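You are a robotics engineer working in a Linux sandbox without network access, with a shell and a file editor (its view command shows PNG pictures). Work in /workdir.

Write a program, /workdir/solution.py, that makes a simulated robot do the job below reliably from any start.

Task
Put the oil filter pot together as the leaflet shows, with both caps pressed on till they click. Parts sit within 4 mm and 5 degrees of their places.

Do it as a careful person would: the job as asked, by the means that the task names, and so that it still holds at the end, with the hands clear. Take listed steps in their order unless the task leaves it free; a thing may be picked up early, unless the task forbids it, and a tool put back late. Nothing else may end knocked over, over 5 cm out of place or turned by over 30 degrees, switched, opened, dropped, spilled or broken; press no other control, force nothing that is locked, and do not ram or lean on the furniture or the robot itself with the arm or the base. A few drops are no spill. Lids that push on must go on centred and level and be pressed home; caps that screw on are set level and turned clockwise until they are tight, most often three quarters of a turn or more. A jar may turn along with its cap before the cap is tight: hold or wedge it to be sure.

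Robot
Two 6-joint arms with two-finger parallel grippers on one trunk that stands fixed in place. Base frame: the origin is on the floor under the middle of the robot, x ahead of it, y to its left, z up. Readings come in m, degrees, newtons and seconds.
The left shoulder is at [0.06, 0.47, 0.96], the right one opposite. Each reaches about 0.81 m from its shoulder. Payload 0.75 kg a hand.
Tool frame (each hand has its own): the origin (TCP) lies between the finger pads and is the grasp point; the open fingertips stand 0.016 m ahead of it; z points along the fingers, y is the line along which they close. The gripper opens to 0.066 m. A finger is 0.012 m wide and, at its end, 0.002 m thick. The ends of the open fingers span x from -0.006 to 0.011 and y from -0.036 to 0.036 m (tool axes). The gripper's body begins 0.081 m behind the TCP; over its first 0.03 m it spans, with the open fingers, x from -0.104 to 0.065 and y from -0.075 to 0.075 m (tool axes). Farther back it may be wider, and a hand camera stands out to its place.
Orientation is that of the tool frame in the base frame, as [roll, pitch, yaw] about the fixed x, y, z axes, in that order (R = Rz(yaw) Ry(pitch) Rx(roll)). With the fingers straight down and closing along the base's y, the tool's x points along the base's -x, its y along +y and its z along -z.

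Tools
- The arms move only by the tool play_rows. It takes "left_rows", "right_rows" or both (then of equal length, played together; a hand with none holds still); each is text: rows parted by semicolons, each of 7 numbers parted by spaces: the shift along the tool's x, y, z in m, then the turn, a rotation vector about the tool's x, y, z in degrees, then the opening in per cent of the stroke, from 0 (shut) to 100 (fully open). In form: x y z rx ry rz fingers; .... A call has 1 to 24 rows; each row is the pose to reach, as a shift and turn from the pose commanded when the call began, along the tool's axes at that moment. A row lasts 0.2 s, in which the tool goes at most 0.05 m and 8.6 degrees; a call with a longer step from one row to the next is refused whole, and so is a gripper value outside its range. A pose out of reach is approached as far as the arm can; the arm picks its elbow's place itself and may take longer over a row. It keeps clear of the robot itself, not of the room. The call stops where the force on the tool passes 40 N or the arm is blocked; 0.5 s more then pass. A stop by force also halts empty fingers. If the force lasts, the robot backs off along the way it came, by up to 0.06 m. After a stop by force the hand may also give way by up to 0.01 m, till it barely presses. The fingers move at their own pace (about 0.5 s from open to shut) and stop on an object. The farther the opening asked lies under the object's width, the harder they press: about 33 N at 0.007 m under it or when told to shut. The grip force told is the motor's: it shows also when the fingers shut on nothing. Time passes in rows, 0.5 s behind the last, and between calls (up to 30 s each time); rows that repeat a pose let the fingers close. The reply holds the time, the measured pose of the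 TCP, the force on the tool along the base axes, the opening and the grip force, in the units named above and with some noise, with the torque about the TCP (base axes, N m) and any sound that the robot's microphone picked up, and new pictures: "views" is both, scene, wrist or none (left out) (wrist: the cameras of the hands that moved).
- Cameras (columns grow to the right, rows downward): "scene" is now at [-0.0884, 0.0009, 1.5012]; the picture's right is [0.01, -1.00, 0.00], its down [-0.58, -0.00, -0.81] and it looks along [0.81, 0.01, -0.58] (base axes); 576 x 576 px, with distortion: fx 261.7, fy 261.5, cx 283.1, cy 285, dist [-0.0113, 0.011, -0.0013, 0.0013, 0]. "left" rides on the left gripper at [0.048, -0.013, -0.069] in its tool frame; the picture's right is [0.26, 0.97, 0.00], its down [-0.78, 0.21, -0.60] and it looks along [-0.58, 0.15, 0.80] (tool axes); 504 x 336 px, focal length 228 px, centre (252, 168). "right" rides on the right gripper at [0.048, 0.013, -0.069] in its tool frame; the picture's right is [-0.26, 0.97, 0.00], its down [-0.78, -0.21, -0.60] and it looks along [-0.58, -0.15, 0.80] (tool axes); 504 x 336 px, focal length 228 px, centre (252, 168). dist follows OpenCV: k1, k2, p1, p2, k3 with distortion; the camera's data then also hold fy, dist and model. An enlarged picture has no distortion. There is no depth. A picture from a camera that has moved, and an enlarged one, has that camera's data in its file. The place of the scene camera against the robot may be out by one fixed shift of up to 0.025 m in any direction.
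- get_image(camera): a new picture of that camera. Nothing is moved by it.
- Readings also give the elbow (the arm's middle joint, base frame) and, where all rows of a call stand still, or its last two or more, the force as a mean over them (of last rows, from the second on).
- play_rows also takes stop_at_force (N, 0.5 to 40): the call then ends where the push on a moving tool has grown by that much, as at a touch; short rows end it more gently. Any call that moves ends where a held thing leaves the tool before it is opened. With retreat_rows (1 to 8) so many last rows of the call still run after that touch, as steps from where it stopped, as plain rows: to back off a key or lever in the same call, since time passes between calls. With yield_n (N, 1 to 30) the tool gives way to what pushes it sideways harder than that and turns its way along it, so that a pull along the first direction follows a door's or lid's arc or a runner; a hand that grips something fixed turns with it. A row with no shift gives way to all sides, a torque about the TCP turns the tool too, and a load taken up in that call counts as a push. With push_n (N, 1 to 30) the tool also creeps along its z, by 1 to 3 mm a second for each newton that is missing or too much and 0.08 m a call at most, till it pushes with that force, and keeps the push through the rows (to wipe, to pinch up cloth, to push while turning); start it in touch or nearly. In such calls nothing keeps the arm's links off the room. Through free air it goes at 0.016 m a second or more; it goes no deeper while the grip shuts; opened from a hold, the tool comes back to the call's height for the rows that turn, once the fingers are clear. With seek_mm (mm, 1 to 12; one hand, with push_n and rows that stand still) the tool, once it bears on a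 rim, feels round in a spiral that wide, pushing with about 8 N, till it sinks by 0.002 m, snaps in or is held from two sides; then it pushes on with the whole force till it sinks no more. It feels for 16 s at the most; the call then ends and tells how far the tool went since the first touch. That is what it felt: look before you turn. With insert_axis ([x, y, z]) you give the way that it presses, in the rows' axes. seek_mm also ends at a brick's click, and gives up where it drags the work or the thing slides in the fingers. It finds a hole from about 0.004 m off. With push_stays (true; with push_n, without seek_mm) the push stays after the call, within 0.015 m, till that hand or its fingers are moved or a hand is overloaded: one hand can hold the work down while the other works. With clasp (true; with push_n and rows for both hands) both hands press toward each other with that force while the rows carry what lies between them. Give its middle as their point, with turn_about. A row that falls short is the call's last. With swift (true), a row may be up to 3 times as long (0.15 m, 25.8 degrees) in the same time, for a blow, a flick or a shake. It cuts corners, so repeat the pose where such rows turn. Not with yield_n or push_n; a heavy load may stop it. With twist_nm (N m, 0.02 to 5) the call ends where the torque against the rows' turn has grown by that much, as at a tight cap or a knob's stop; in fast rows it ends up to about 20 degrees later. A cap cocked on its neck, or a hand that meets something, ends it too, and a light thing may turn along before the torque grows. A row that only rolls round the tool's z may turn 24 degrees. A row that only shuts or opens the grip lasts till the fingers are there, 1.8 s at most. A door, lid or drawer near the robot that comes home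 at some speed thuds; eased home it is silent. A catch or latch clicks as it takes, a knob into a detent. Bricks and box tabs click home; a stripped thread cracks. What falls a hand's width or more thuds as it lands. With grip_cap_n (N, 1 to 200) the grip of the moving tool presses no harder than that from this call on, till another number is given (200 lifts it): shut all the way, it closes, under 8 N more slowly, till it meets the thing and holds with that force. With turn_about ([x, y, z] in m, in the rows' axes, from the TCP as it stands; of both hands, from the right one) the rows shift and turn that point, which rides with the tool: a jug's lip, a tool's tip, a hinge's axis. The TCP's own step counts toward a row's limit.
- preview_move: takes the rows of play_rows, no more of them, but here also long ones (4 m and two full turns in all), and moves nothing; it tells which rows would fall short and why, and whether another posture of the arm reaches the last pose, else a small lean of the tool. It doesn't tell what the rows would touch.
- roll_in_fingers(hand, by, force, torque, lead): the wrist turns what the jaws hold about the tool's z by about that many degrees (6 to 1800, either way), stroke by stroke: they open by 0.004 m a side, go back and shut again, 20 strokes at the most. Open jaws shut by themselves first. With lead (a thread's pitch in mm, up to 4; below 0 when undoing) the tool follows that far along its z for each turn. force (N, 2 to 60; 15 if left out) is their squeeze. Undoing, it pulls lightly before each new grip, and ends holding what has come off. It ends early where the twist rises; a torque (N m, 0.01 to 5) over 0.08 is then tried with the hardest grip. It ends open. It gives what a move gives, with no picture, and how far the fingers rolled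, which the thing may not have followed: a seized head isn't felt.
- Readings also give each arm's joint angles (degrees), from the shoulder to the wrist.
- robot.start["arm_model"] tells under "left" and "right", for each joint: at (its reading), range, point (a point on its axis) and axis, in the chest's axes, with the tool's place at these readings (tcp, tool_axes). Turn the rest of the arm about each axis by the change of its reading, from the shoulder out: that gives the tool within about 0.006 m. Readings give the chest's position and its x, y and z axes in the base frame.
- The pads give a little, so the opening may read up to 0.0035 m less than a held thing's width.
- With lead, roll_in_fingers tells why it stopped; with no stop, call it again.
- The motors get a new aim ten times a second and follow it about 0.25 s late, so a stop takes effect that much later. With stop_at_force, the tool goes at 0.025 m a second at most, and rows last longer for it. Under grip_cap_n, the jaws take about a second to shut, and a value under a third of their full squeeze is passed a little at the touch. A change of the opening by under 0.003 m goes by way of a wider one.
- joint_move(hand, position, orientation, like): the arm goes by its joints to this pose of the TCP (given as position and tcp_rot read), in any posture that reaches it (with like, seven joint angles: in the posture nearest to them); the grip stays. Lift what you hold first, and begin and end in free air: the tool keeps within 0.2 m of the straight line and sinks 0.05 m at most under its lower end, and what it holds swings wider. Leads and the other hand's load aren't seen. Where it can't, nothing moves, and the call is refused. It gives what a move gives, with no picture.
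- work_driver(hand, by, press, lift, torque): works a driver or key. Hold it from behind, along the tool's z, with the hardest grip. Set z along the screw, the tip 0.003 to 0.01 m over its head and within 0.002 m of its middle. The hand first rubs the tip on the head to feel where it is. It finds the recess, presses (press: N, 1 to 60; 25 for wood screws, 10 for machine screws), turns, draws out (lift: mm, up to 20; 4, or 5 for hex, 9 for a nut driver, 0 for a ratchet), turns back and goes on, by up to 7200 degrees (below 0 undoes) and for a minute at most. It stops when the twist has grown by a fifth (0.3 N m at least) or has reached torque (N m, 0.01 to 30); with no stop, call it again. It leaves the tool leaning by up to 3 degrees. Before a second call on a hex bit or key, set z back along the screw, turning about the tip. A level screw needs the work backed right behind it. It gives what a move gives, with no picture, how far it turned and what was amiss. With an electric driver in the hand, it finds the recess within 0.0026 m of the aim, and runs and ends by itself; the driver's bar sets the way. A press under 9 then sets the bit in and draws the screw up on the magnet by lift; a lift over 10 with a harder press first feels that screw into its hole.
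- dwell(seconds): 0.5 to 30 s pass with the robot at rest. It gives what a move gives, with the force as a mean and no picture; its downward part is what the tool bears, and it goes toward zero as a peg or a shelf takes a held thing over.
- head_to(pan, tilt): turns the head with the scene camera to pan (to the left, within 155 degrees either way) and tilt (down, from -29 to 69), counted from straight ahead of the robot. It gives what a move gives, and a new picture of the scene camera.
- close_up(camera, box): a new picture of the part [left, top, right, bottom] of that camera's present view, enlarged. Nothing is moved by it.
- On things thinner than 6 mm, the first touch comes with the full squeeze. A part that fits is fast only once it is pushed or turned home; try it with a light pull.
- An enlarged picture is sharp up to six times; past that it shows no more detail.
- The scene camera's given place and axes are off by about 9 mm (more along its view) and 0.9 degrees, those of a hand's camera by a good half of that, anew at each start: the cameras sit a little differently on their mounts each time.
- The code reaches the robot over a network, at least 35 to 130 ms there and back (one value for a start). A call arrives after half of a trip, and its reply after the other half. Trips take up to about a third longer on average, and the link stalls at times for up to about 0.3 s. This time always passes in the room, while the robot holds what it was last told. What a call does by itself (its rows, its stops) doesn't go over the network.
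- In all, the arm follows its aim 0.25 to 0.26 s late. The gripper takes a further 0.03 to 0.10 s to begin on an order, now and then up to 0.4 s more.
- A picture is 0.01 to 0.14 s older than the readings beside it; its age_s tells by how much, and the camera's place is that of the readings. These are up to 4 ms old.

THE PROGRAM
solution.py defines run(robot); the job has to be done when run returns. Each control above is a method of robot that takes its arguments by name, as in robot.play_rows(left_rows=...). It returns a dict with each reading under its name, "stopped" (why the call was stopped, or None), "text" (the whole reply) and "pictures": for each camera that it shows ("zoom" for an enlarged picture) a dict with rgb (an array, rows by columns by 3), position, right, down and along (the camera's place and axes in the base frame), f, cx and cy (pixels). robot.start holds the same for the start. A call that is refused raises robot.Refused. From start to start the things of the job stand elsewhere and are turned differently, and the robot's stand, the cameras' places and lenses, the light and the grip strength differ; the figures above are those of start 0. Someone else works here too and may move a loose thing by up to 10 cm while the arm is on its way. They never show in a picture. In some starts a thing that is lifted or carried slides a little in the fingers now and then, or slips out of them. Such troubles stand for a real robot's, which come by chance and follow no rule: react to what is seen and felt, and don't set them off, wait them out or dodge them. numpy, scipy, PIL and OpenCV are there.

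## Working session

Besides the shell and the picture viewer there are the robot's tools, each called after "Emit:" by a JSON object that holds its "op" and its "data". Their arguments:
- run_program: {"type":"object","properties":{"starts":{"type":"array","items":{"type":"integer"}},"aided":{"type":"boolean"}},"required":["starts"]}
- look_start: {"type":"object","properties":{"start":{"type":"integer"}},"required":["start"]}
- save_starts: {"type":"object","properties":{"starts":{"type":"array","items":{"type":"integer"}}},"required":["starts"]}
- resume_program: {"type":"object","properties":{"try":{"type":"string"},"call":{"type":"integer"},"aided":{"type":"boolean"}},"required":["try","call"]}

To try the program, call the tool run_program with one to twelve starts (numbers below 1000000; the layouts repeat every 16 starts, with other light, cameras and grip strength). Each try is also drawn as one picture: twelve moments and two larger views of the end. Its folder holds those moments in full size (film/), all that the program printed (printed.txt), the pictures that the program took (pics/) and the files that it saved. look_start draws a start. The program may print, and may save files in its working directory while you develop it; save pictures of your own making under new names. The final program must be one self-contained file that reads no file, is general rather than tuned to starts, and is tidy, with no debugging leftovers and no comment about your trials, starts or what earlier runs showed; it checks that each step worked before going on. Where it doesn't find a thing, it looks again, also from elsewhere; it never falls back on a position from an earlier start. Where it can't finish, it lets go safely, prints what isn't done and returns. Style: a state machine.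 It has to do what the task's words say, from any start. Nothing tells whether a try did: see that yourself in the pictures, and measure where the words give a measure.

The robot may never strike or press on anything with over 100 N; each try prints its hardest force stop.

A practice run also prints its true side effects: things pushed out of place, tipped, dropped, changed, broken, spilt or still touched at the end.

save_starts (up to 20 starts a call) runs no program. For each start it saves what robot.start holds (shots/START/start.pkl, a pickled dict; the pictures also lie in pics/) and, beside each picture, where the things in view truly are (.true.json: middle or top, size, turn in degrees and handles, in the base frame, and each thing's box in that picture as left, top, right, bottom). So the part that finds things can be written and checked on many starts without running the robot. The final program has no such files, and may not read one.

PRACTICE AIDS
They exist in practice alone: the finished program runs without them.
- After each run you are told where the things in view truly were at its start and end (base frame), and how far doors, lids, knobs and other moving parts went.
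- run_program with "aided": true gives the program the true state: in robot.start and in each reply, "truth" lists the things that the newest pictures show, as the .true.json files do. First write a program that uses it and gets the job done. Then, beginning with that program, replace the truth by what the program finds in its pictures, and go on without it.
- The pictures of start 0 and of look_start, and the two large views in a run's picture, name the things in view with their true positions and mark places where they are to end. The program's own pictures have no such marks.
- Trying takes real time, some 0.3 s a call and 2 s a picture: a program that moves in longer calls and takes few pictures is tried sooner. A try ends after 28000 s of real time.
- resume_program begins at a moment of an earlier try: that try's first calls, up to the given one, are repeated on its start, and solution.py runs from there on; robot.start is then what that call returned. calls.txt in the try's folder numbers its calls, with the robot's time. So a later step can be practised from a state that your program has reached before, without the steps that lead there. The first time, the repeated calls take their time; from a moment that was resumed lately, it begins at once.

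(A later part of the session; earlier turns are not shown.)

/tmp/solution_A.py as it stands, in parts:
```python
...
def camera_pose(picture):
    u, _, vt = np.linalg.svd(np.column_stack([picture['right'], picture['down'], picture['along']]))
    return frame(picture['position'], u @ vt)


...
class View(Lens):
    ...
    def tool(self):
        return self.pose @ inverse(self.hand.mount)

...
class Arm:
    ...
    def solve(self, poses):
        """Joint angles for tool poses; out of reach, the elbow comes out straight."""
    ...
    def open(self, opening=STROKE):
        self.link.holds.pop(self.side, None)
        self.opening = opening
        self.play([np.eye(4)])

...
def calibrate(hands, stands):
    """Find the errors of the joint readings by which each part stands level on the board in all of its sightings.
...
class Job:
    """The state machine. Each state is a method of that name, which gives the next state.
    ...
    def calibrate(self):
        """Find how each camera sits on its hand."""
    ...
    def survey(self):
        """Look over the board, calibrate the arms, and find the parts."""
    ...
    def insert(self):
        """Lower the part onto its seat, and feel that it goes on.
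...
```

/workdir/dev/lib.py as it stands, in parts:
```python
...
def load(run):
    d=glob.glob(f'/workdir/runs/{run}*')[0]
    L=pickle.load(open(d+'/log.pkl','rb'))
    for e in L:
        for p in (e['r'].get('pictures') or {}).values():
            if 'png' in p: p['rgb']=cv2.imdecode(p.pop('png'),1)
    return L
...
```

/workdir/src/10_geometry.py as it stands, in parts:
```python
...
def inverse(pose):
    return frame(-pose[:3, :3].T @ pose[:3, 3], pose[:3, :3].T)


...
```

Emit:
{"op": "run_program", "data": {"starts": [78,79,80,81,82,83,84,85,86,87,88,89]}}

```text
start 78: the program ran to its end; ended at 428 s after 265 calls; force stops 0; side effects: none; picture: runs/044_start78/film.png
truly, at the start (base frame, m): oil filter pot middle [0.454, -0.022, 0.988], turned -90.0 degrees; filter bowl middle [0.502, 0.381, 0.962], turned 78.0 degrees; support disc middle [0.39, 0.155, 0.93], turned -90.0 degrees; felt filter ring middle [0.551, 0.229, 0.927], turned 156.0 degrees; charcoal cartridge middle [0.39, 0.245, 0.935], turned -90.0 degrees; mesh strainer middle [0.437, -0.238, 0.941], turned -90.0 degrees; oil pot lid middle [0.469, -0.422, 0.951], turned -81.0 degrees; clamp cap middle [0.37, 0.308, 0.933], turned 77.0 degrees; spout cap middle [0.557, 0.152, 0.923], turned 63.0 degrees; oil pot board middle [0.439, -0.02, 0.92], turned -90.0 degrees
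truly, at the end (base frame, m): oil filter pot middle [0.398, 0.027, 0.988], turned -65.0 degrees; filter bowl middle [0.399, 0.029, 1.018], turned 25.0 degrees; support disc middle [0.4, 0.028, 0.99], turned -28.0 degrees; felt filter ring middle [0.399, 0.029, 1.0], turned 112.0 degrees; charcoal cartridge middle [0.4, 0.029, 1.014], turned -116.0 degrees; mesh strainer middle [0.4, 0.028, 1.055], turned -34.0 degrees; oil pot lid middle [0.401, 0.028, 1.075], turned -24.0 degrees; clamp cap middle [0.399, 0.029, 1.031], turned -67.0 degrees; spout cap middle [0.354, 0.123, 1.038], turned -40.0 degrees
truly, parts that move: utensil drawer slides from 0 (shut) to 380 (open) mm: 0 at the start, 0 to 0 on the way, 0 at the end; middle drawer slides from 0 (shut) to 380 (open) mm: 0 at the start, 0 to 0 on the way, 0 at the end; narrow drawer slides from 0 (shut) to 380 (open) mm: 0 at the start, 0 to 0 on the way, 0 at the end
Done: all parts are in place, and both caps have clicked.

start 79: the program ran to its end; ended at 461 s after 281 calls; force stops 0; side effects: none; picture: runs/044_start79/film.png
truly, at the start (base frame, m): oil filter pot middle [0.46, 0.118, 0.988], turned -90.0 degrees; filter bowl middle [0.475, 0.581, 0.962], turned -180.0 degrees; support disc middle [0.352, 0.251, 0.93], turned -179.0 degrees; felt filter ring middle [0.53, 0.354, 0.931], turned -176.0 degrees; charcoal cartridge middle [0.361, 0.388, 0.935], turned -100.0 degrees; mesh strainer middle [0.445, -0.098, 0.941], turned -90.0 degrees; oil pot lid middle [0.445, -0.27, 0.951], turned -90.0 degrees; clamp cap middle [0.568, 0.113, 0.921], turned -55.0 degrees; spout cap middle [0.356, 0.098, 0.935], turned -17.0 degrees; oil pot leaflet middle [0.462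, -0.603, 1.047], turned -92.0 degrees; oil pot board middle [0.445, 0.12, 0.92], turned -90.0 degrees; sheet of paper towel middle [0.655, -0.46, 0.914], its own corners [[0.58, -0.32, 0.914], [0.58, -0.6, 0.914], [0.73, -0.6, 0.914], [0.73, -0.32, 0.915]], 100% lying open; tongs middle [0.65, 0.245, 0.929], turned -86.0 degrees
truly, at the end (base frame, m): oil filter pot middle [0.402, 0.241, 0.988], turned -92.0 degrees; filter bowl middle [0.403, 0.241, 1.018], turned -91.0 degrees; charcoal cartridge middle [0.402, 0.242, 1.014], turned -101.0 degrees; mesh strainer middle [0.403, 0.241, 1.055], turned -151.0 degrees; oil pot lid middle [0.403, 0.241, 1.075], turned -81.0 degrees; clamp cap middle [0.403, 0.241, 1.031], turned -166.0 degrees; spout cap middle [0.407, 0.347, 1.038], turned 162.0 degrees; oil pot leaflet middle [0.462, -0.603, 1.047], turned -92.0 degrees
truly, parts that move: utensil drawer slides from 0 (shut) to 380 (open) mm: 0 at the start, 0 to 0 on the way, 0 at the end; middle drawer slides from 0 (shut) to 380 (open) mm: 0 at the start, 0 to 0 on the way, 0 at the end; narrow drawer slides from 0 (shut) to 380 (open) mm: 0 at the start, 0 to 0 on the way, 0 at the end
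Done: all parts are in place, and both caps have clicked.

start 80: the program ran to its end; ended at 480 s after 283 calls; force stops 0; side effects: none; picture: runs/044_start80/film.png
truly, at the start (base frame, m): oil filter pot middle [0.51, -0.032, 0.988], turned -90.0 degrees; filter bowl middle [0.512, 0.418, 0.962], turned -85.0 degrees; support disc middle [0.463, 0.207, 0.93], turned 103.0 degrees; felt filter ring middle [0.607, 0.266, 0.927], turned 147.0 degrees; charcoal cartridge middle [0.426, 0.288, 0.935], turned -113.0 degrees; mesh strainer middle [0.487, -0.264, 0.941], turned -175.0 degrees; oil pot lid middle [0.532, -0.431, 0.951], turned 97.0 degrees; clamp cap middle [0.622, 0.096, 0.921], turned 101.0 degrees; spout cap middle [0.383, 0.111, 0.923], turned 38.0 degrees; oil pot board middle [0.495, -0.03, 0.92], turned -90.0 degrees; oil pot leaflet middle [0.494, -0.757, 1.047], turned -93.0 degrees
truly, at the end (base frame, m): oil filter pot middle [0.454, 0.036, 0.988], turned -94.0 degrees; filter bowl middle [0.455, 0.04, 1.018], turned -142.0 degrees; support disc middle [0.456, 0.04, 0.99], turned 147.0 degrees; felt filter ring middle [0.455, 0.039, 1.0], turned 65.0 degrees; charcoal cartridge middle [0.455, 0.04, 1.014], turned -28.0 degrees; mesh strainer middle [0.454, 0.04, 1.055], turned -132.0 degrees; oil pot lid middle [0.454, 0.041, 1.075], turned -120.0 degrees; clamp cap middle [0.455, 0.04, 1.031], turned 66.0 degrees; spout cap middle [0.462, 0.142, 1.038], turned -74.0 degrees
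truly, parts that move: utensil drawer slides from 0 (shut) to 380 (open) mm: 0 at the start, 0 to 0 on the way, 0 at the end; middle drawer slides from 0 (shut) to 380 (open) mm: 0 at the start, 0 to 0 on the way, 0 at the end; narrow drawer slides from 0 (shut) to 380 (open) mm: 0 at the start, 0 to 0 on the way, 0 at the end
Done: all parts are in place, and both caps have clicked.

start 81: the program ran to its end; ended at 416 s after 241 calls; force stops 0; side effects: none; picture: runs/044_start81/film.png
truly, at the start (base frame, m): oil filter pot middle [0.46, 0.018, 0.988], turned -90.0 degrees; filter bowl middle [0.39, 0.444, 0.962], turned 106.0 degrees; support disc middle [0.36, 0.183, 0.93], turned -38.0 degrees; felt filter ring middle [0.53, 0.341, 0.931], turned -104.0 degrees; charcoal cartridge middle [0.539, 0.431, 0.935], turned -116.0 degrees; mesh strainer middle [0.42, -0.205, 0.941], turned -101.0 degrees; oil pot lid middle [0.44, -0.405, 0.951], turned -92.0 degrees; clamp cap middle [0.533, 0.211, 0.933], turned -34.0 degrees; spout cap middle [0.568, 0.133, 0.923], turned -140.0 degrees; oil pot leaflet middle [0.454, -0.705, 1.047], turned -90.0 degrees; oil pot board middle [0.445, 0.02, 0.92], turned -90.0 degrees; tongs middle [0.65, 0.145, 0.929], turned -86.0 degrees; sheet of paper towel middle [0.655, -0.56, 0.914], its own corners [[0.58, -0.42, 0.914], [0.58, -0.7, 0.914], [0.73, -0.7, 0.914], [0.73, -0.42, 0.915]], 100% lying open
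truly, at the end (base frame, m): oil filter pot middle [0.413, 0.044, 0.988], turned -93.0 degrees; filter bowl middle [0.413, 0.046, 1.018], turned 53.0 degrees; mesh strainer middle [0.414, 0.046, 1.055], turned -42.0 degrees; oil pot lid middle [0.415, 0.046, 1.075], turned 66.0 degrees; spout cap middle [0.418, 0.15, 1.038], turned 127.0 degrees
truly, parts that move: utensil drawer slides from 0 (shut) to 380 (open) mm: 0 at the start, 0 to 0 on the way, 0 at the end; middle drawer slides from 0 (shut) to 380 (open) mm: 0 at the start, 0 to 0 on the way, 0 at the end; narrow drawer slides from 0 (shut) to 380 (open) mm: 0 at the start, 0 to 0 on the way, 0 at the end
Done: all parts are in place, and both caps have clicked.

start 82: the program ran to its end; ended at 394 s after 233 calls; force stops 0; side effects: none; picture: runs/044_start82/film.png
truly, at the start (base frame, m): oil filter pot middle [0.408, 0.077, 0.988], turned -90.0 degrees; filter bowl middle [0.345, 0.488, 0.962], turned 150.0 degrees; support disc middle [0.506, 0.425, 0.927], turned -116.0 degrees; felt filter ring middle [0.44, 0.319, 0.931], turned 169.0 degrees; charcoal cartridge middle [0.345, 0.345, 0.935], turned -90.0 degrees; mesh strainer middle [0.392, -0.138, 0.941], turned -90.0 degrees; oil pot lid middle [0.39, -0.31, 0.951], turned -90.0 degrees; clamp cap middle [0.506, 0.118, 0.928], turned -77.0 degrees; spout cap middle [0.482, 0.254, 0.935], turned 104.0 degrees; oil pot leaflet middle [0.412, -0.664, 1.047], turned -93.0 degrees; oil pot board middle [0.393, 0.08, 0.92], turned -90.0 degrees; sheet of paper towel middle [0.605, -0.51, 0.914], its own corners [[0.53, -0.37, 0.914], [0.53, -0.65, 0.914], [0.68, -0.65, 0.914], [0.68, -0.37, 0.915]], 100%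 lying open; tongs middle [0.6, 0.195, 0.929], turned -86.0 degrees
truly, at the end (base frame, m): oil filter pot middle [0.408, 0.077, 0.988], turned -90.0 degrees; filter bowl middle [0.406, 0.079, 1.018], turned 88.0 degrees; support disc middle [0.406, 0.079, 0.99], turned 152.0 degrees; felt filter ring middle [0.406, 0.079, 1.0], turned -111.0 degrees; charcoal cartridge middle [0.405, 0.08, 1.014], turned -12.0 degrees; mesh strainer middle [0.407, 0.08, 1.055], turned -31.0 degrees; oil pot lid middle [0.408, 0.08, 1.075], turned -28.0 degrees; clamp cap middle [0.406, 0.079, 1.031], turned -126.0 degrees; spout cap middle [0.408, 0.183, 1.038], turned 73.0 degrees
truly, parts that move: utensil drawer slides from 0 (shut) to 380 (open) mm: 0 at the start, 0 to 0 on the way, 0 at the end; middle drawer slides from 0 (shut) to 380 (open) mm: 0 at the start, 0 to 0 on the way, 0 at the end; narrow drawer slides from 0 (shut) to 380 (open) mm: 0 at the start, 0 to 0 on the way, 0 at the end
Done: all parts are in place, and both caps have clicked.

start 83: the program ran to its end; ended at 393 s after 242 calls; force stops 0; side effects: none; picture: runs/044_start83/film.png
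truly, at the start (base frame, m): oil filter pot middle [0.46, 0.118, 0.988], turned -90.0 degrees; filter bowl middle [0.457, 0.583, 0.962], turned 7.0 degrees; support disc middle [0.387, 0.393, 0.93], turned -96.0 degrees; felt filter ring middle [0.517, 0.447, 0.931], turned -177.0 degrees; charcoal cartridge middle [0.564, 0.368, 0.93], turned -61.0 degrees; mesh strainer middle [0.445, -0.098, 0.941], turned -90.0 degrees; oil pot lid middle [0.404, -0.284, 0.951], turned 107.0 degrees; clamp cap middle [0.452, 0.444, 0.933], turned -113.0 degrees; spout cap middle [0.346, 0.196, 0.935], turned -52.0 degrees; oil pot leaflet middle [0.447, -0.607, 1.047], turned -87.0 degrees; oil pot board middle [0.445, 0.12, 0.92], turned -90.0 degrees; sheet of paper towel middle [0.655, -0.46, 0.914], its own corners [[0.58, -0.32, 0.914], [0.58, -0.6, 0.914], [0.73, -0.6, 0.914], [0.73, -0.32, 0.915]], 100% lying open; tongs middle [0.65, 0.245, 0.929], turned -86.0 degrees
truly, at the end (base frame, m): oil filter pot middle [0.46, 0.118, 0.988], turned -90.0 degrees; filter bowl middle [0.459, 0.121, 1.018], turned -38.0 degrees; mesh strainer middle [0.46, 0.12, 1.055], turned -149.0 degrees; oil pot lid middle [0.46, 0.121, 1.075], turned 68.0 degrees; spout cap middle [0.459, 0.224, 1.038], turned -63.0 degrees; oil pot leaflet middle [0.447, -0.607, 1.047], turned -87.0 degrees
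truly, parts that move: utensil drawer slides from 0 (shut) to 380 (open) mm: 0 at the start, 0 to 0 on the way, 0 at the end; middle drawer slides from 0 (shut) to 380 (open) mm: 0 at the start, 0 to 0 on the way, 0 at the end; narrow drawer slides from 0 (shut) to 380 (open) mm: 0 at the start, 0 to 0 on the way, 0 at the end
Done: all parts are in place, and both caps have clicked.

start 84: the program ran to its end; ended at 475 s after 296 calls; force stops 0; side effects: none; picture: runs/044_start84/film.png
truly, at the start (base frame, m): oil filter pot middle [0.47, 0.072, 0.988], turned -89.0 degrees; filter bowl middle [0.433, 0.485, 0.962], turned 95.0 degrees; support disc middle [0.569, 0.251, 0.926], turned -92.0 degrees; felt filter ring middle [0.522, 0.348, 0.931], turned -152.0 degrees; charcoal cartridge middle [0.458, 0.257, 0.935], turned 89.0 degrees; mesh strainer middle [0.405, -0.144, 0.941], turned -96.0 degrees; oil pot lid middle [0.464, -0.316, 0.951], turned -89.0 degrees; clamp cap middle [0.542, -0.091, 0.933], turned 55.0 degrees; spout cap middle [0.361, 0.073, 0.935], turned -88.0 degrees; oil pot leaflet middle [0.469, -0.652, 1.047], turned -92.0 degrees; oil pot board middle [0.455, 0.074, 0.92], turned -89.0 degrees; sheet of paper towel middle [0.655, -0.51, 0.914], its own corners [[0.58, -0.37, 0.914], [0.58, -0.65, 0.914], [0.73, -0.65, 0.914], [0.73, -0.37, 0.915]], 100% lying open
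truly, at the end (base frame, m): oil filter pot middle [0.47, 0.071, 0.988], turned -89.0 degrees; filter bowl middle [0.47, 0.072, 1.018], turned 47.0 degrees; charcoal cartridge middle [0.469, 0.072, 1.014], turned 31.0 degrees; mesh strainer middle [0.47, 0.072, 1.055], turned -124.0 degrees; oil pot lid middle [0.47, 0.072, 1.075], turned -36.0 degrees; clamp cap middle [0.47, 0.072, 1.031], turned -58.0 degrees; spout cap middle [0.468, 0.177, 1.038], turned -175.0 degrees
truly, parts that move: utensil drawer slides from 0 (shut) to 380 (open) mm: 0 at the start, 0 to 0 on the way, 0 at the end; middle drawer slides from 0 (shut) to 380 (open) mm: 0 at the start, 0 to 0 on the way, 0 at the end
Done: all parts are in place, and both caps have clicked.

start 85: the program ran to its end; ended at 445 s after 275 calls; force stops 0; side effects: none; picture: runs/044_start85/film.png
truly, at the start (base frame, m): oil filter pot middle [0.465, 0.029, 0.988], turned -91.0 degrees; filter bowl middle [0.464, 0.45, 0.962], turned 1.0 degrees; support disc middle [0.558, 0.218, 0.929], turned 118.0 degrees; felt filter ring middle [0.535, 0.326, 0.931], turned 168.0 degrees; charcoal cartridge middle [0.38, 0.333, 0.935], turned -22.0 degrees; mesh strainer middle [0.446, -0.186, 0.941], turned -91.0 degrees; oil pot lid middle [0.414, -0.376, 0.951], turned -71.0 degrees; clamp cap middle [0.477, 0.21, 0.933], turned -148.0 degrees; spout cap middle [0.47, 0.272, 0.935], turned -8.0 degrees; oil pot leaflet middle [0.451, -0.717, 1.047], turned -89.0 degrees; oil pot board middle [0.45, 0.032, 0.92], turned -91.0 degrees; sheet of paper towel middle [0.655, -0.56, 0.914], its own corners [[0.58, -0.42, 0.914], [0.58, -0.7, 0.914], [0.73, -0.7, 0.914], [0.73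, -0.42, 0.915]], 100% lying open
truly, at the end (base frame, m): oil filter pot middle [0.417, 0.077, 0.988], turned -91.0 degrees; filter bowl middle [0.417, 0.08, 1.018], turned -60.0 degrees; mesh strainer middle [0.416, 0.08, 1.055], turned -32.0 degrees; oil pot lid middle [0.416, 0.079, 1.075], turned -21.0 degrees; spout cap middle [0.419, 0.183, 1.038], turned -28.0 degrees
truly, parts that move: utensil drawer slides from 0 (shut) to 380 (open) mm: 0 at the start, 0 to 0 on the way, 0 at the end; middle drawer slides from 0 (shut) to 380 (open) mm: 0 at the start, 0 to 0 on the way, 0 at the end; narrow drawer slides from 0 (shut) to 380 (open) mm: 0 at the start, 0 to 0 on the way, 0 at the end
Done: all parts are in place, and both caps have clicked.

start 86: the program ran to its end; ended at 400 s after 240 calls; force stops 0; side effects: none; picture: runs/044_start86/film.png
truly, at the start (base frame, m): oil filter pot middle [0.467, 0.122, 0.988], turned -89.0 degrees; filter bowl middle [0.4, 0.531, 0.962], turned -94.0 degrees; support disc middle [0.355, 0.051, 0.93], turned 168.0 degrees; felt filter ring middle [0.535, 0.396, 0.931], turned 124.0 degrees; charcoal cartridge middle [0.527, 0.531, 0.935], turned -21.0 degrees; mesh strainer middle [0.457, -0.094, 0.941], turned -89.0 degrees; oil pot lid middle [0.461, -0.266, 0.951], turned -89.0 degrees; clamp cap middle [0.563, 0.322, 0.927], turned 120.0 degrees; spout cap middle [0.376, 0.379, 0.935], turned 42.0 degrees; oil pot leaflet middle [0.46, -0.616, 1.047], turned -94.0 degrees; oil pot board middle [0.452, 0.124, 0.92], turned -89.0 degrees; sheet of paper towel middle [0.655, -0.46, 0.914], its own corners [[0.58, -0.32, 0.914], [0.58, -0.6, 0.914], [0.73, -0.6, 0.914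], [0.73, -0.32, 0.915]], 100% lying open; tongs middle [0.65, 0.245, 0.929], turned -86.0 degrees
truly, at the end (base frame, m): oil filter pot middle [0.467, 0.122, 0.988], turned -88.0 degrees; filter bowl middle [0.468, 0.123, 1.018], turned -131.0 degrees; mesh strainer middle [0.468, 0.124, 1.055], turned -146.0 degrees; oil pot lid middle [0.468, 0.125, 1.075], turned -106.0 degrees; spout cap middle [0.463, 0.228, 1.038], turned -135.0 degrees; oil pot leaflet middle [0.46, -0.616, 1.047], turned -94.0 degrees
truly, parts that move: utensil drawer slides from 0 (shut) to 380 (open) mm: 0 at the start, 0 to 0 on the way, 0 at the end; middle drawer slides from 0 (shut) to 380 (open) mm: 0 at the start, 0 to 0 on the way, 0 at the end
Done: all parts are in place, and both caps have clicked.

start 87: the program ran to its end; ended at 449 s after 253 calls; force stops 0; side effects: none; picture: runs/044_start87/film.png
truly, at the start (base frame, m): oil filter pot middle [0.483, 0.007, 0.988], turned 44.0 degrees; filter bowl middle [0.562, 0.39, 0.962], turned 1.0 degrees; support disc middle [0.428, 0.384, 0.93], turned -16.0 degrees; felt filter ring middle [0.546, 0.272, 0.931], turned -173.0 degrees; charcoal cartridge middle [0.426, 0.277, 0.935], turned 20.0 degrees; mesh strainer middle [0.508, -0.219, 0.941], turned -90.0 degrees; oil pot lid middle [0.492, -0.403, 0.951], turned -14.0 degrees; clamp cap middle [0.442, 0.189, 0.933], turned -170.0 degrees; spout cap middle [0.507, 0.17, 0.935], turned -163.0 degrees; oil pot leaflet middle [0.51, -0.742, 1.047], turned -89.0 degrees; oil pot board middle [0.509, -0.001, 0.92], turned -90.0 degrees
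truly, at the end (base frame, m): oil filter pot middle [0.472, 0.079, 0.988], turned 19.0 degrees; filter bowl middle [0.469, 0.079, 1.018], turned -61.0 degrees; charcoal cartridge middle [0.469, 0.079, 1.014], turned 51.0 degrees; mesh strainer middle [0.469, 0.08, 1.055], turned -40.0 degrees; oil pot lid middle [0.468, 0.08, 1.075], turned 116.0 degrees; spout cap middle [0.371, 0.044, 1.038], turned -67.0 degrees
truly, parts that move: utensil drawer slides from 0 (shut) to 380 (open) mm: 0 at the start, 0 to 0 on the way, 0 at the end; middle drawer slides from 0 (shut) to 380 (open) mm: 0 at the start, 0 to 0 on the way, 0 at the end
Done: all parts are in place, and both caps have clicked.

start 88: the program ran to its end; ended at 419 s after 253 calls; force stops 0; side effects: none; picture: runs/044_start88/film.png
truly, at the start (base frame, m): oil filter pot middle [0.47, -0.034, 0.988], turned -89.0 degrees; filter bowl middle [0.507, 0.406, 0.962], turned -167.0 degrees; support disc middle [0.438, 0.143, 0.93], turned -108.0 degrees; felt filter ring middle [0.485, 0.234, 0.931], turned 147.0 degrees; charcoal cartridge middle [0.375, 0.326, 0.935], turned 0.0 degrees; mesh strainer middle [0.458, -0.25, 0.941], turned -89.0 degrees; oil pot lid middle [0.46, -0.422, 0.951], turned -89.0 degrees; clamp cap middle [0.56, 0.247, 0.929], turned -165.0 degrees; spout cap middle [0.521, 0.13, 0.935], turned -146.0 degrees; oil pot board middle [0.455, -0.032, 0.92], turned -89.0 degrees; oil pot leaflet middle [0.468, -0.763, 1.047], turned -92.0 degrees
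truly, at the end (base frame, m): oil filter pot middle [0.419, 0.01, 0.988], turned -67.0 degrees; filter bowl middle [0.418, 0.011, 1.018], turned 136.0 degrees; support disc middle [0.418, 0.011, 0.99], turned -33.0 degrees; felt filter ring middle [0.418, 0.011, 1.0], turned 3.0 degrees; charcoal cartridge middle [0.417, 0.011, 1.014], turned 35.0 degrees; mesh strainer middle [0.419, 0.012, 1.055], turned -35.0 degrees; oil pot lid middle [0.419, 0.013, 1.075], turned -35.0 degrees; clamp cap middle [0.418, 0.011, 1.031], turned 117.0 degrees; spout cap middle [0.377, 0.108, 1.038], turned 179.0 degrees
truly, parts that move: utensil drawer slides from 0 (shut) to 380 (open) mm: 0 at the start, 0 to 0 on the way, 0 at the end; middle drawer slides from 0 (shut) to 380 (open) mm: 0 at the start, 0 to 0 on the way, 0 at the end; narrow drawer slides from 0 (shut) to 380 (open) mm: 0 at the start, 0 to 0 on the way, 0 at the end
Done: all parts are in place, and both caps have clicked.

start 89: the program ran to its end; ended at 474 s after 277 calls; force stops 0; side effects: none; picture: runs/044_start89/film.png
truly, at the start (base frame, m): oil filter pot middle [0.41, 0.118, 0.988], turned -90.0 degrees; filter bowl middle [0.43, 0.575, 0.962], turned 39.0 degrees; support disc middle [0.311, 0.319, 0.93], turned -17.0 degrees; felt filter ring middle [0.522, 0.121, 0.919], turned -171.0 degrees; charcoal cartridge middle [0.302, 0.087, 0.935], turned 6.0 degrees; mesh strainer middle [0.395, -0.098, 0.941], turned -90.0 degrees; oil pot lid middle [0.369, -0.293, 0.951], turned 172.0 degrees; clamp cap middle [0.398, 0.41, 0.933], turned -128.0 degrees; spout cap middle [0.509, 0.381, 0.923], turned -118.0 degrees; oil pot leaflet middle [0.403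, -0.603, 1.047], turned -95.0 degrees; oil pot board middle [0.395, 0.12, 0.92], turned -90.0 degrees; sheet of paper towel middle [0.605, -0.46, 0.914], its own corners [[0.53, -0.32, 0.914], [0.53, -0.6, 0.914], [0.68, -0.6, 0.914], [0.68, -0.32, 0.915]], 100% lying open; tongs middle [0.6, 0.245, 0.929], turned -86.0 degrees; corner drawer middle [0.477, -0.609, 0.772], slid to 0.0 (shut 0.0, open 0.38)
truly, at the end (base frame, m): oil filter pot middle [0.393, 0.246, 0.988], turned -91.0 degrees; filter bowl middle [0.393, 0.249, 1.018], turned 128.0 degrees; charcoal cartridge middle [0.394, 0.249, 1.014], turned 155.0 degrees; mesh strainer middle [0.393, 0.248, 1.055], turned -161.0 degrees; oil pot lid middle [0.392, 0.248, 1.075], turned 161.0 degrees; clamp cap middle [0.393, 0.249, 1.031], turned 101.0 degrees; spout cap middle [0.395, 0.352, 1.038], turned -28.0 degrees; oil pot leaflet middle [0.403, -0.603, 1.047], turned -95.0 degrees
truly, parts that move: corner drawer slides from 0 (shut) to 380 (open) mm: 0 at the start, 0 to 0 on the way, 0 at the end; utensil drawer slides from 0 (shut) to 380 (open) mm: 0 at the start, 0 to 0 on the way, 0 at the end; middle drawer slides from 0 (shut) to 380 (open) mm: 0 at the start, 0 to 0 on the way, 0 at the end
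Done: all parts are in place, and both caps have clicked.
```

```bash
cd /workdir; md5sum solution.py /tmp/solution_A.py runs/044_start78/solution.py; ls runs/044_start78 runs/044_start78/film; head -12 runs/044_start78/calls.txt | cut -c1-260; echo ...; for r in runs/044_start*; do echo "== $r: $(cat $r/printed.txt)"; grep -ciE "left the tool" $r/calls.txt; done
python3 - <<'E'
import numpy as np
# pot, spout cap, then the listed round parts (mm), copied from the true end lists
D={78:((398,27),(354,123),[(399,29),(400,28),(399,29),(400,29),(400,28),(401,28),(399,29)]),
79:((402,241),(407,347),[(403,241),(402,242),(403,241),(403,241),(403,241)]),
80:((454,36),(462,142),[(455,40),(456,40),(455,39),(455,40),(454,40),(454,41),(455,40)]),
81:((413,44),(418,150),[(413,46),(414,46),(415,46)]),
82:((408,77),(408,183),[(406,79),(406,79),(406,79),(405,80),(407,80),(408,80),(406,79)]),
83:((460,118),(459,224),[(459,121),(460,120),(460,121)]),
84:((470,71),(468,177),[(470,72),(469,72),(470,72),(470,72),(470,72)]),
85:((417,77),(419,183),[(417,80),(416,80),(416,79)]),
86:((467,122),(463,228),[(468,123),(468,124),(468,125)]),
87:((472,79),(371,44),[(469,79),(469,79),(469,80),(468,80)]),
88:((419,10),(377,108),[(418,11),(418,11),(418,11),(417,11),(419,12),(419,13),(418,11)]),
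89:((393,246),(395,352),[(393,249),(394,249),(393,248),(392,248),(393,249)])}
for k,(p,s,P) in D.items():
    p,s,P=map(np.array,(p,s,P)); u=(s-p)/np.linalg.norm(s-p); ax=p+2.3*u
    print(k,'worst off axis %.1f mm'%np.linalg.norm(P-ax,axis=1).max(),' spout cap out %.1f'%np.linalg.norm(s-p))
E
```

```text
3c8abb461b29bb3b8b0f58a11006fadb  solution.py
3c8abb461b29bb3b8b0f58a11006fadb  /tmp/solution_A.py
3c8abb461b29bb3b8b0f58a11006fadb  runs/044_start78/solution.py
runs/044_start78:
calls.txt
film
film.png
pics
printed.txt
solution.py

runs/044_start78/film:
00_0s.png
01_23s.png
02_69s.png
03_95s.png
04_120s.png
05_147s.png
06_177s.png
07_215s.png
08_254s.png
09_313s.png
10_371s.png
11_428s.png
1 4.4 s play_rows
2 4.5 s get_image
3 4.8 s close_up
4 8.5 s play_rows
5 8.6 s get_image
6 8.9 s close_up
7 12.8 s play_rows
8 12.9 s get_image
9 15.0 s play_rows
10 15.1 s get_image
11 16.9 s play_rows
12 17.1 s get_image
...
== runs/044_start78: Done: all parts are in place, and both caps have clicked.
0
== runs/044_start79: Done: all parts are in place, and both caps have clicked.
0
== runs/044_start80: Done: all parts are in place, and both caps have clicked.
0
== runs/044_start81: Done: all parts are in place, and both caps have clicked.
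0
== runs/044_start82: Done: all parts are in place, and both caps have clicked.
0
== runs/044_start83: Done: all parts are in place, and both caps have clicked.
0
== runs/044_start84: Done: all parts are in place, and both caps have clicked.
0
== runs/044_start85: Done: all parts are in place, and both caps have clicked.
0
== runs/044_start86: Done: all parts are in place, and both caps have clicked.
0
== runs/044_start87: Done: all parts are in place, and both caps have clicked.
0
== runs/044_start88: Done: all parts are in place, and both caps have clicked.
0
== runs/044_start89: Done: all parts are in place, and both caps have clicked.
0
78 worst off axis 4.1 mm  spout cap out 105.6
79 worst off axis 2.5 mm  spout cap out 106.1
80 worst off axis 2.7 mm  spout cap out 106.3
81 worst off axis 1.9 mm  spout cap out 106.1
82 worst off axis 3.1 mm  spout cap out 106.0
83 worst off axis 1.2 mm  spout cap out 106.0
84 worst off axis 1.6 mm  spout cap out 106.0
85 worst off axis 1.3 mm  spout cap out 106.0
86 worst off axis 1.7 mm  spout cap out 106.1
87 worst off axis 2.5 mm  spout cap out 106.9
88 worst off axis 1.6 mm  spout cap out 106.6
89 worst off axis 1.2 mm  spout cap out 106.0
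```

View /workdir/runs/044_start84/film.png

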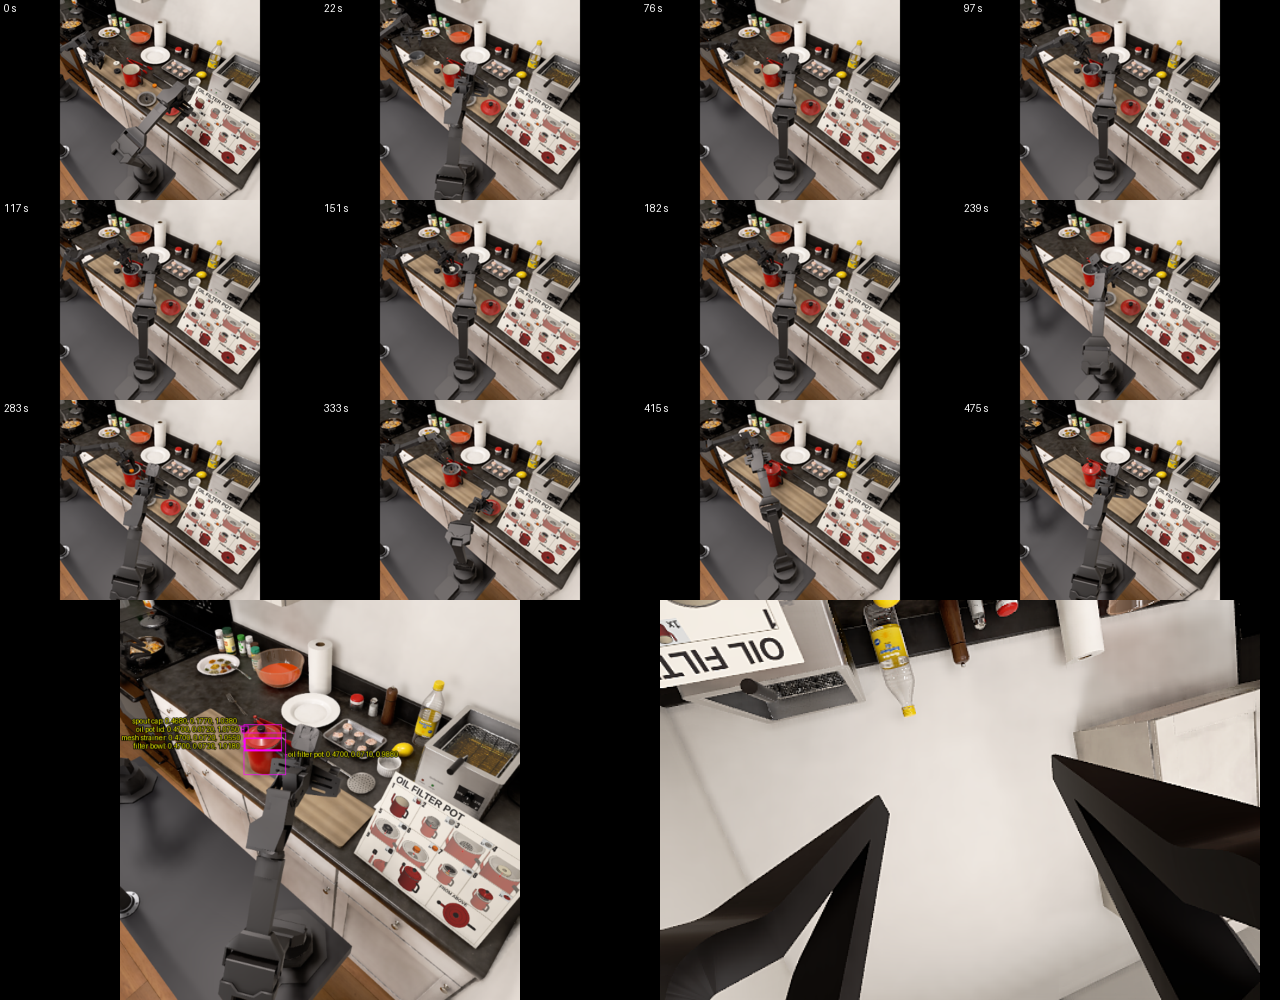

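```bash
cd /workdir; ls runs/044_start78/pics | grep png | tr '\n' ' '; echo; cat runs/044_start78/pics/$(ls runs/044_start78/pics | grep zoom.json | tail -1); echo; for r in runs/044_start*; do echo -n "$(basename $r) "; awk '{c=($4=="play_rows")?".":($4=="get_image")?"G":"z"; printf "%s",c}' $r/calls.txt; echo; done; echo; for r in runs/043_start{71,77}; do echo -n "$(basename $r) "; awk '{c=($4=="play_rows")?".":($4=="get_image")?"G":"z"; printf "%s",c}' $r/calls.txt; echo; done; cat /tmp/t7.py
```

```text
000_left.png 000_right.png 000_scene.png 002_left.png 003_zoom.png 006_right.png 007_zoom.png 009_left.png 012_left.png 014_left.png 018_left.png 020_left.png 023_right.png 025_right.png 028_right.png 030_right.png 033_zoom.png 036_zoom.png 052_right.png 053_zoom.png 055_right.png 058_left.png 065_left.png 069_left.png 070_zoom.png 074_left.png 075_zoom.png 081_zoom.png 082_zoom.png 086_zoom.png 093_zoom.png 098_zoom.png 103_left.png 109_zoom.png 111_zoom.png 117_zoom.png 121_zoom.png 125_left.png 130_zoom.png 133_zoom.png 138_zoom.png 142_zoom.png 150_left.png 156_zoom.png 159_zoom.png 166_zoom.png 171_zoom.png 176_left.png 186_left.png 188_zoom.png 197_right.png 204_right.png 205_zoom.png 208_right.png 209_zoom.png 213_zoom.png 217_zoom.png 218_zoom.png 220_zoom.png 222_zoom.png 224_zoom.png 227_zoom.png 233_zoom.png 237_zoom.png 238_zoom.png 243_zoom.png 244_zoom.png 250_zoom.png 251_zoom.png 254_zoom.png 258_zoom.png 259_zoom.png 262_zoom.png 269_zoom.png 276_zoom.png 277_zoom.png 286_zoom.png 287_zoom.png 296_zoom.png 297_zoom.png 
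{"position": [0.2842, -0.0976, 1.1901], "right": [-0.8871, 0.4294, 0.1691], "down": [0.2522, 0.1442, 0.9568], "along": [0.3865, 0.8916, -0.2362], "f": 1365.2, "cx": 138.0, "cy": 588.0, "age_s": 0.08}
044_start78 .Gz.Gz.G.G.G..G.G.G.G.G.G.z.z............Gz.G.G.....G..Gz...Gz....zz..z.....z...z....G....z.z....z..z...G....z.z....z..z.......G....z..z.....z...z....G........G.z.......G.....Gz..Gz..z...zz.z.z.z.z.....z...zz...zz.....zz..z...zz.z......z.....zz........zz.......zz..
044_start79 .Gz.Gz.G.G.G..G.G.G.G.G.G.z.....z.......z..........Gz.G.z.....G....Gz..Gz..Gz....zz.z....z...z..z....z..z....z...z..z....z.z....z..z..z....z..z.....z...z..G......z.G.......G..Gz..Gz.z..z...zz.z.z.......z........z.....z...zz........zz......zz..z...zz..z......z....zz...zz......zz...
044_start80 .Gz.Gz.G.G.G..G.G.G.G.G.G..G.G.G..G.G.G.G.G.G.z..........Gz.G.G.....G..Gz..Gz....zz.z....z..G..G....G.z.....z...G..G....G.z.zGz.z....z...G..G....z.z......z..G...G.......G.G....G....Gz......Gz..z.z...zz..G.....z....zz........zz......zz....zz..z...zz..z.....z.....zz......zz.......zz..
044_start81 .Gz.Gz.G.G.G..G.G.G.G.G.G..z...........Gz.G.z.....G...Gz..Gz.....zz..z.....z..z..z....z.z....z..z..z....z.z....z..z..z....z..z.....z....z..z.......z.G.....G.....Gz..Gz..z...zz..G.....G....Gz.....Gz......Gz..z...zz.z.z....z..zz..zz.......zz..
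044_start82 .Gz.Gz.G.G.G..G.G.G.G.G.G.G.....G...Gz..Gz....zz.z......z...z..G....z.z.....z...z..G....z.z.....z...z..G....z..z....z...G..G.......G.G....G....Gz..Gz..z...Gz.G.....G.....Gz.G.....G...Gz..Gz..z..z...Gz..z....z....zz..zz.zz.......zz...
044_start83 .Gz.Gz.G.G.G..G.G.G.G.G.G.G....G..Gz.Gz...Gz....zz.z....z..z....G.....z.z.....z..z..G....z.z....z..z..G....z..z.....z..z..G.......z...G....G...Gz..Gz...z..z...Gz.z.....z........G.....G...Gz...Gz..z...zz...z....z...zz..zz.....zz..zz......zz...
044_start84 .Gz.Gz.G.G.G..G.G.G.G.G.G.z.....G..Gz..Gz....zz.z.....z..z....z.....z.z.......z..z..z....z.z.....z..z.....z.....z..z....z.............z......z...z...G........z.z.....G...Gz...Gz..z...zz.G.....G....Gz....Gz..z...zz...z....z.....zz...zz....zz......zz......zz........zz...zz......zz..zz........zz...
044_start85 .Gz.Gz.G.G.G..G.G.G.G.G.G..z..........Gz.G.G....G..Gz..Gz....zz.z.....z...G..G....G..z....z..z..G....z.z.......z..z..G....z..z.....z....z...G........z.G.....G.....Gz..Gz..z...Gz.G....G...Gz...Gz..z...Gz.z..G...z...zz.......zz....zz..z...zz..z.....z..zz...zz...zz........zz...
044_start86 .Gz.Gz.G.G.G..G.G.G.G.G.G.G....G..Gz..Gz....zz..z..z.....z...z..G....z..z.....z...z..G....z..z....z...z..G....z.z.z.....z...z..G.......G..G.......G....Gz..Gz...z..z.z...Gz.z....z........G....G...Gz..Gz..z...zz.z.....z...zz....zz.......zz...
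044_start87 .Gz.Gz.G.G.G..G.G.G.G.G.G..z............Gz.G.G......G..Gz..Gz.....zz.z....z...G...G....z.z....z..z..G....z.z.z....z..G..G.....G.z..z....z..z.z..z.......z.G....G.....Gz...Gz..z..z...zz..G....z....zz....zz.zz...z...zz..z...z......z.....zz..zz........zz...
044_start88 .Gz.Gz.G.G.G..G.G.G.G.G.G..z...........Gz.G.G.....G..Gz..Gz....zz..z.....z...G.......G.G....G..z.....z...G.....G....G.z....z..G...G....z.z.....z..G....G........G.z.....z.....zz..zz..z...zz.z.......z...zz........zz..z...zz.z.......z....zz...zz.......zz..
044_start89 .Gz.Gz.G.G.G..G.G.G.G.G.G...z..........Gz.G.z.....G....Gz..Gz..Gz....zz.z....z..z..G....z...z......z...z..G.....z..z.z.....z...z....z....z...z.....z....z..z.....z..z.......G...Gz..Gz..z..z...zz.G....z........z......z...zz..zz...zz..z..z...zz..z......z...zz......zz........zz...

043_start71 .Gz.Gz.G.G.G..G.G.G.G.G.G..G.G.G..G.G.G.G.G.G..z.............Gz.G.G.....G..Gz..Gz..Gz.....zz..z....z.....Gz.z.....z..z.Gz...Gz....zz.z.......z..z..G....z.z.....z..G..G....z.z......z..z..G..G........G.G.zGz.G.....G....Gz..Gz...z...Gz..G.......G....Gz......Gz.Gz..z...Gz.z.....z....zz.....zz.......zz..
043_start77 .Gz.Gz.G.G.G..G.G.G.G.G.G..Gz.z....G.......z.........Gz.G.z.......z........z..........Gz.G.z.....G...Gz..Gz.....zz..z.....z..z..z....z..z.....z...z..z....z.z....z...z..z....z..z.....z..z..z.......z.G.....G........z....z....zz..zz..z..z.z...zz..G....z..........z....z....Gz.z......z....zz........zz..z..z.z...zz..z....z...zz..zz.......zz..
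import sys; sys.path.insert(0,'/workdir/dev')
from lib import *
import re
E=[]
for d in sorted(glob.glob('/workdir/runs/042*')):
    run=d.split('/')[-1]; L=load(run)
    for l in open(d+'/notes.txt'):
        m=re.match(r'(\d+) ECC (\w+) \[(.*?)\] (\S+) \[(.*)\] \[(.*)\]',l)
        if not m: continue
        t={x['name']:x for x in L[int(m[1])]['r']['truth']}; key={'strainer':'mesh strainer','lid':'oil pot lid'}[m[2]]
        if key not in t or 'oil filter pot' not in t: continue
        p=t['oil filter pot']; a=np.radians(p['yaw']); ax=np.array(p['centre'][:2])-0.0023*np.array([np.cos(a),np.sin(a)])
        tr=(ax-t[key]['centre'][:2])*1000; est=np.array(m[3].split(),float); v=unit(np.array(m[6].split(),float)[:2])
        dz=t[key]['centre'][2]*1000-{'strainer':1055,'lid':1075}[m[2]]; e=est[:2]-tr; E.append((e@v,e@[-v[1],v[0]]))
        print(run[-2:],m[1],m[2][:3],'est',est,'true',tr.round(1),'dz',round(dz),'h',m[4],'along %.1f across %.1f'%E[-1],m[5][20:])
print(np.mean(E,0),np.std(E,0))
```

Emit:
{"op": "save_starts", "data": {"starts": [78]}}

```text
shots/78: start.pkl, pics/000_scene.true.json, pics/000_right.true.json, pics/000_left.true.json
```

```bash
cd /workdir; export OMP_NUM_THREADS=1 OPENBLAS_NUM_THREADS=1; cat > /tmp/r78.py <<'E'
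import sys; sys.path.insert(0,'/workdir/dev')
from lib import *
import lib, json
RUN='/workdir/runs/044_start78'
def pic(f):
    p=json.load(open(f[:-4]+'.json')); p['rgb']=cv2.imread(f)[...,::-1].copy(); return p
files=[f for f in sorted(glob.glob(RUN+'/pics/*.png')) if not os.path.basename(f).startswith('000')]
start=pickle.load(open('/workdir/shots/78/start.pkl','rb'))
class R:
    class Refused(Exception): pass
    def __init__(s): s.start=start; s.k=0; s.read={k:v for k,v in start.items() if k!='pictures'}
    def play_rows(s,left_rows=None,right_rows=None,**kw):
        h=job.hands[0 if left_rows else 1]; tool=camera_pose(pic(files[s.k]))@inverse(h.given_mount)
        s.read={**s.read,h.side+'_position':tool[:3,3],h.side+'_joint angles':np.insert(h.solve(tool),2,0),'stopped':None}; return s.read
    def get_image(s,camera): s.k+=1; return dict(pictures={camera:pic(files[s.k-1])})
    def close_up(s,camera,box): s.k+=1; return dict(pictures={'zoom':pic(files[s.k-1])})
r=R(); job=Job(r); job.calibrate(); job.survey()
pickle.dump([{k:v for k,v in vars(h).items() if k!='link'} for h in job.hands]+[job.scene.board],open('/tmp/c78.pkl','wb'))
E
python3 /tmp/r78.py 2>&1 | tail -8; python3 - <<'E'
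import cv2,numpy as np
ims=[cv2.imread('/workdir/runs/044_start78/pics/%s.png'%n) for n in ('209_zoom','213_zoom','218_zoom','251_zoom','254_zoom','259_zoom')]
ims=[cv2.resize(i,(504,336)) for i in ims]
cv2.imwrite('/tmp/a.png',np.vstack([np.hstack(ims[:3]),np.hstack(ims[3:])]))
E
```

```text
spout 90 1.02 -0.14
votes support disc 9 0.88
votes felt ring 2 1.23
votes cartridge 3 1.2
votes clamp cap 4 1.4
votes spout cap 9 0.69
{'strainer': [432.0, -244.0, 926.0], 'pot': [444.0, -28.0, 926.0], 'bowl': [499.0, 372.0, 926.0], 'lid': [467.0, -426.0, 926.0], 'support disc': [383.0, 149.0, 928.0], 'felt ring': [544.0, 220.0, 924.0], 'cartridge': [384.0, 237.0, 923.0], 'clamp cap': [366.0, 302.0, 926.0], 'spout cap': [549.0, 142.0, 914.0]} set()
```

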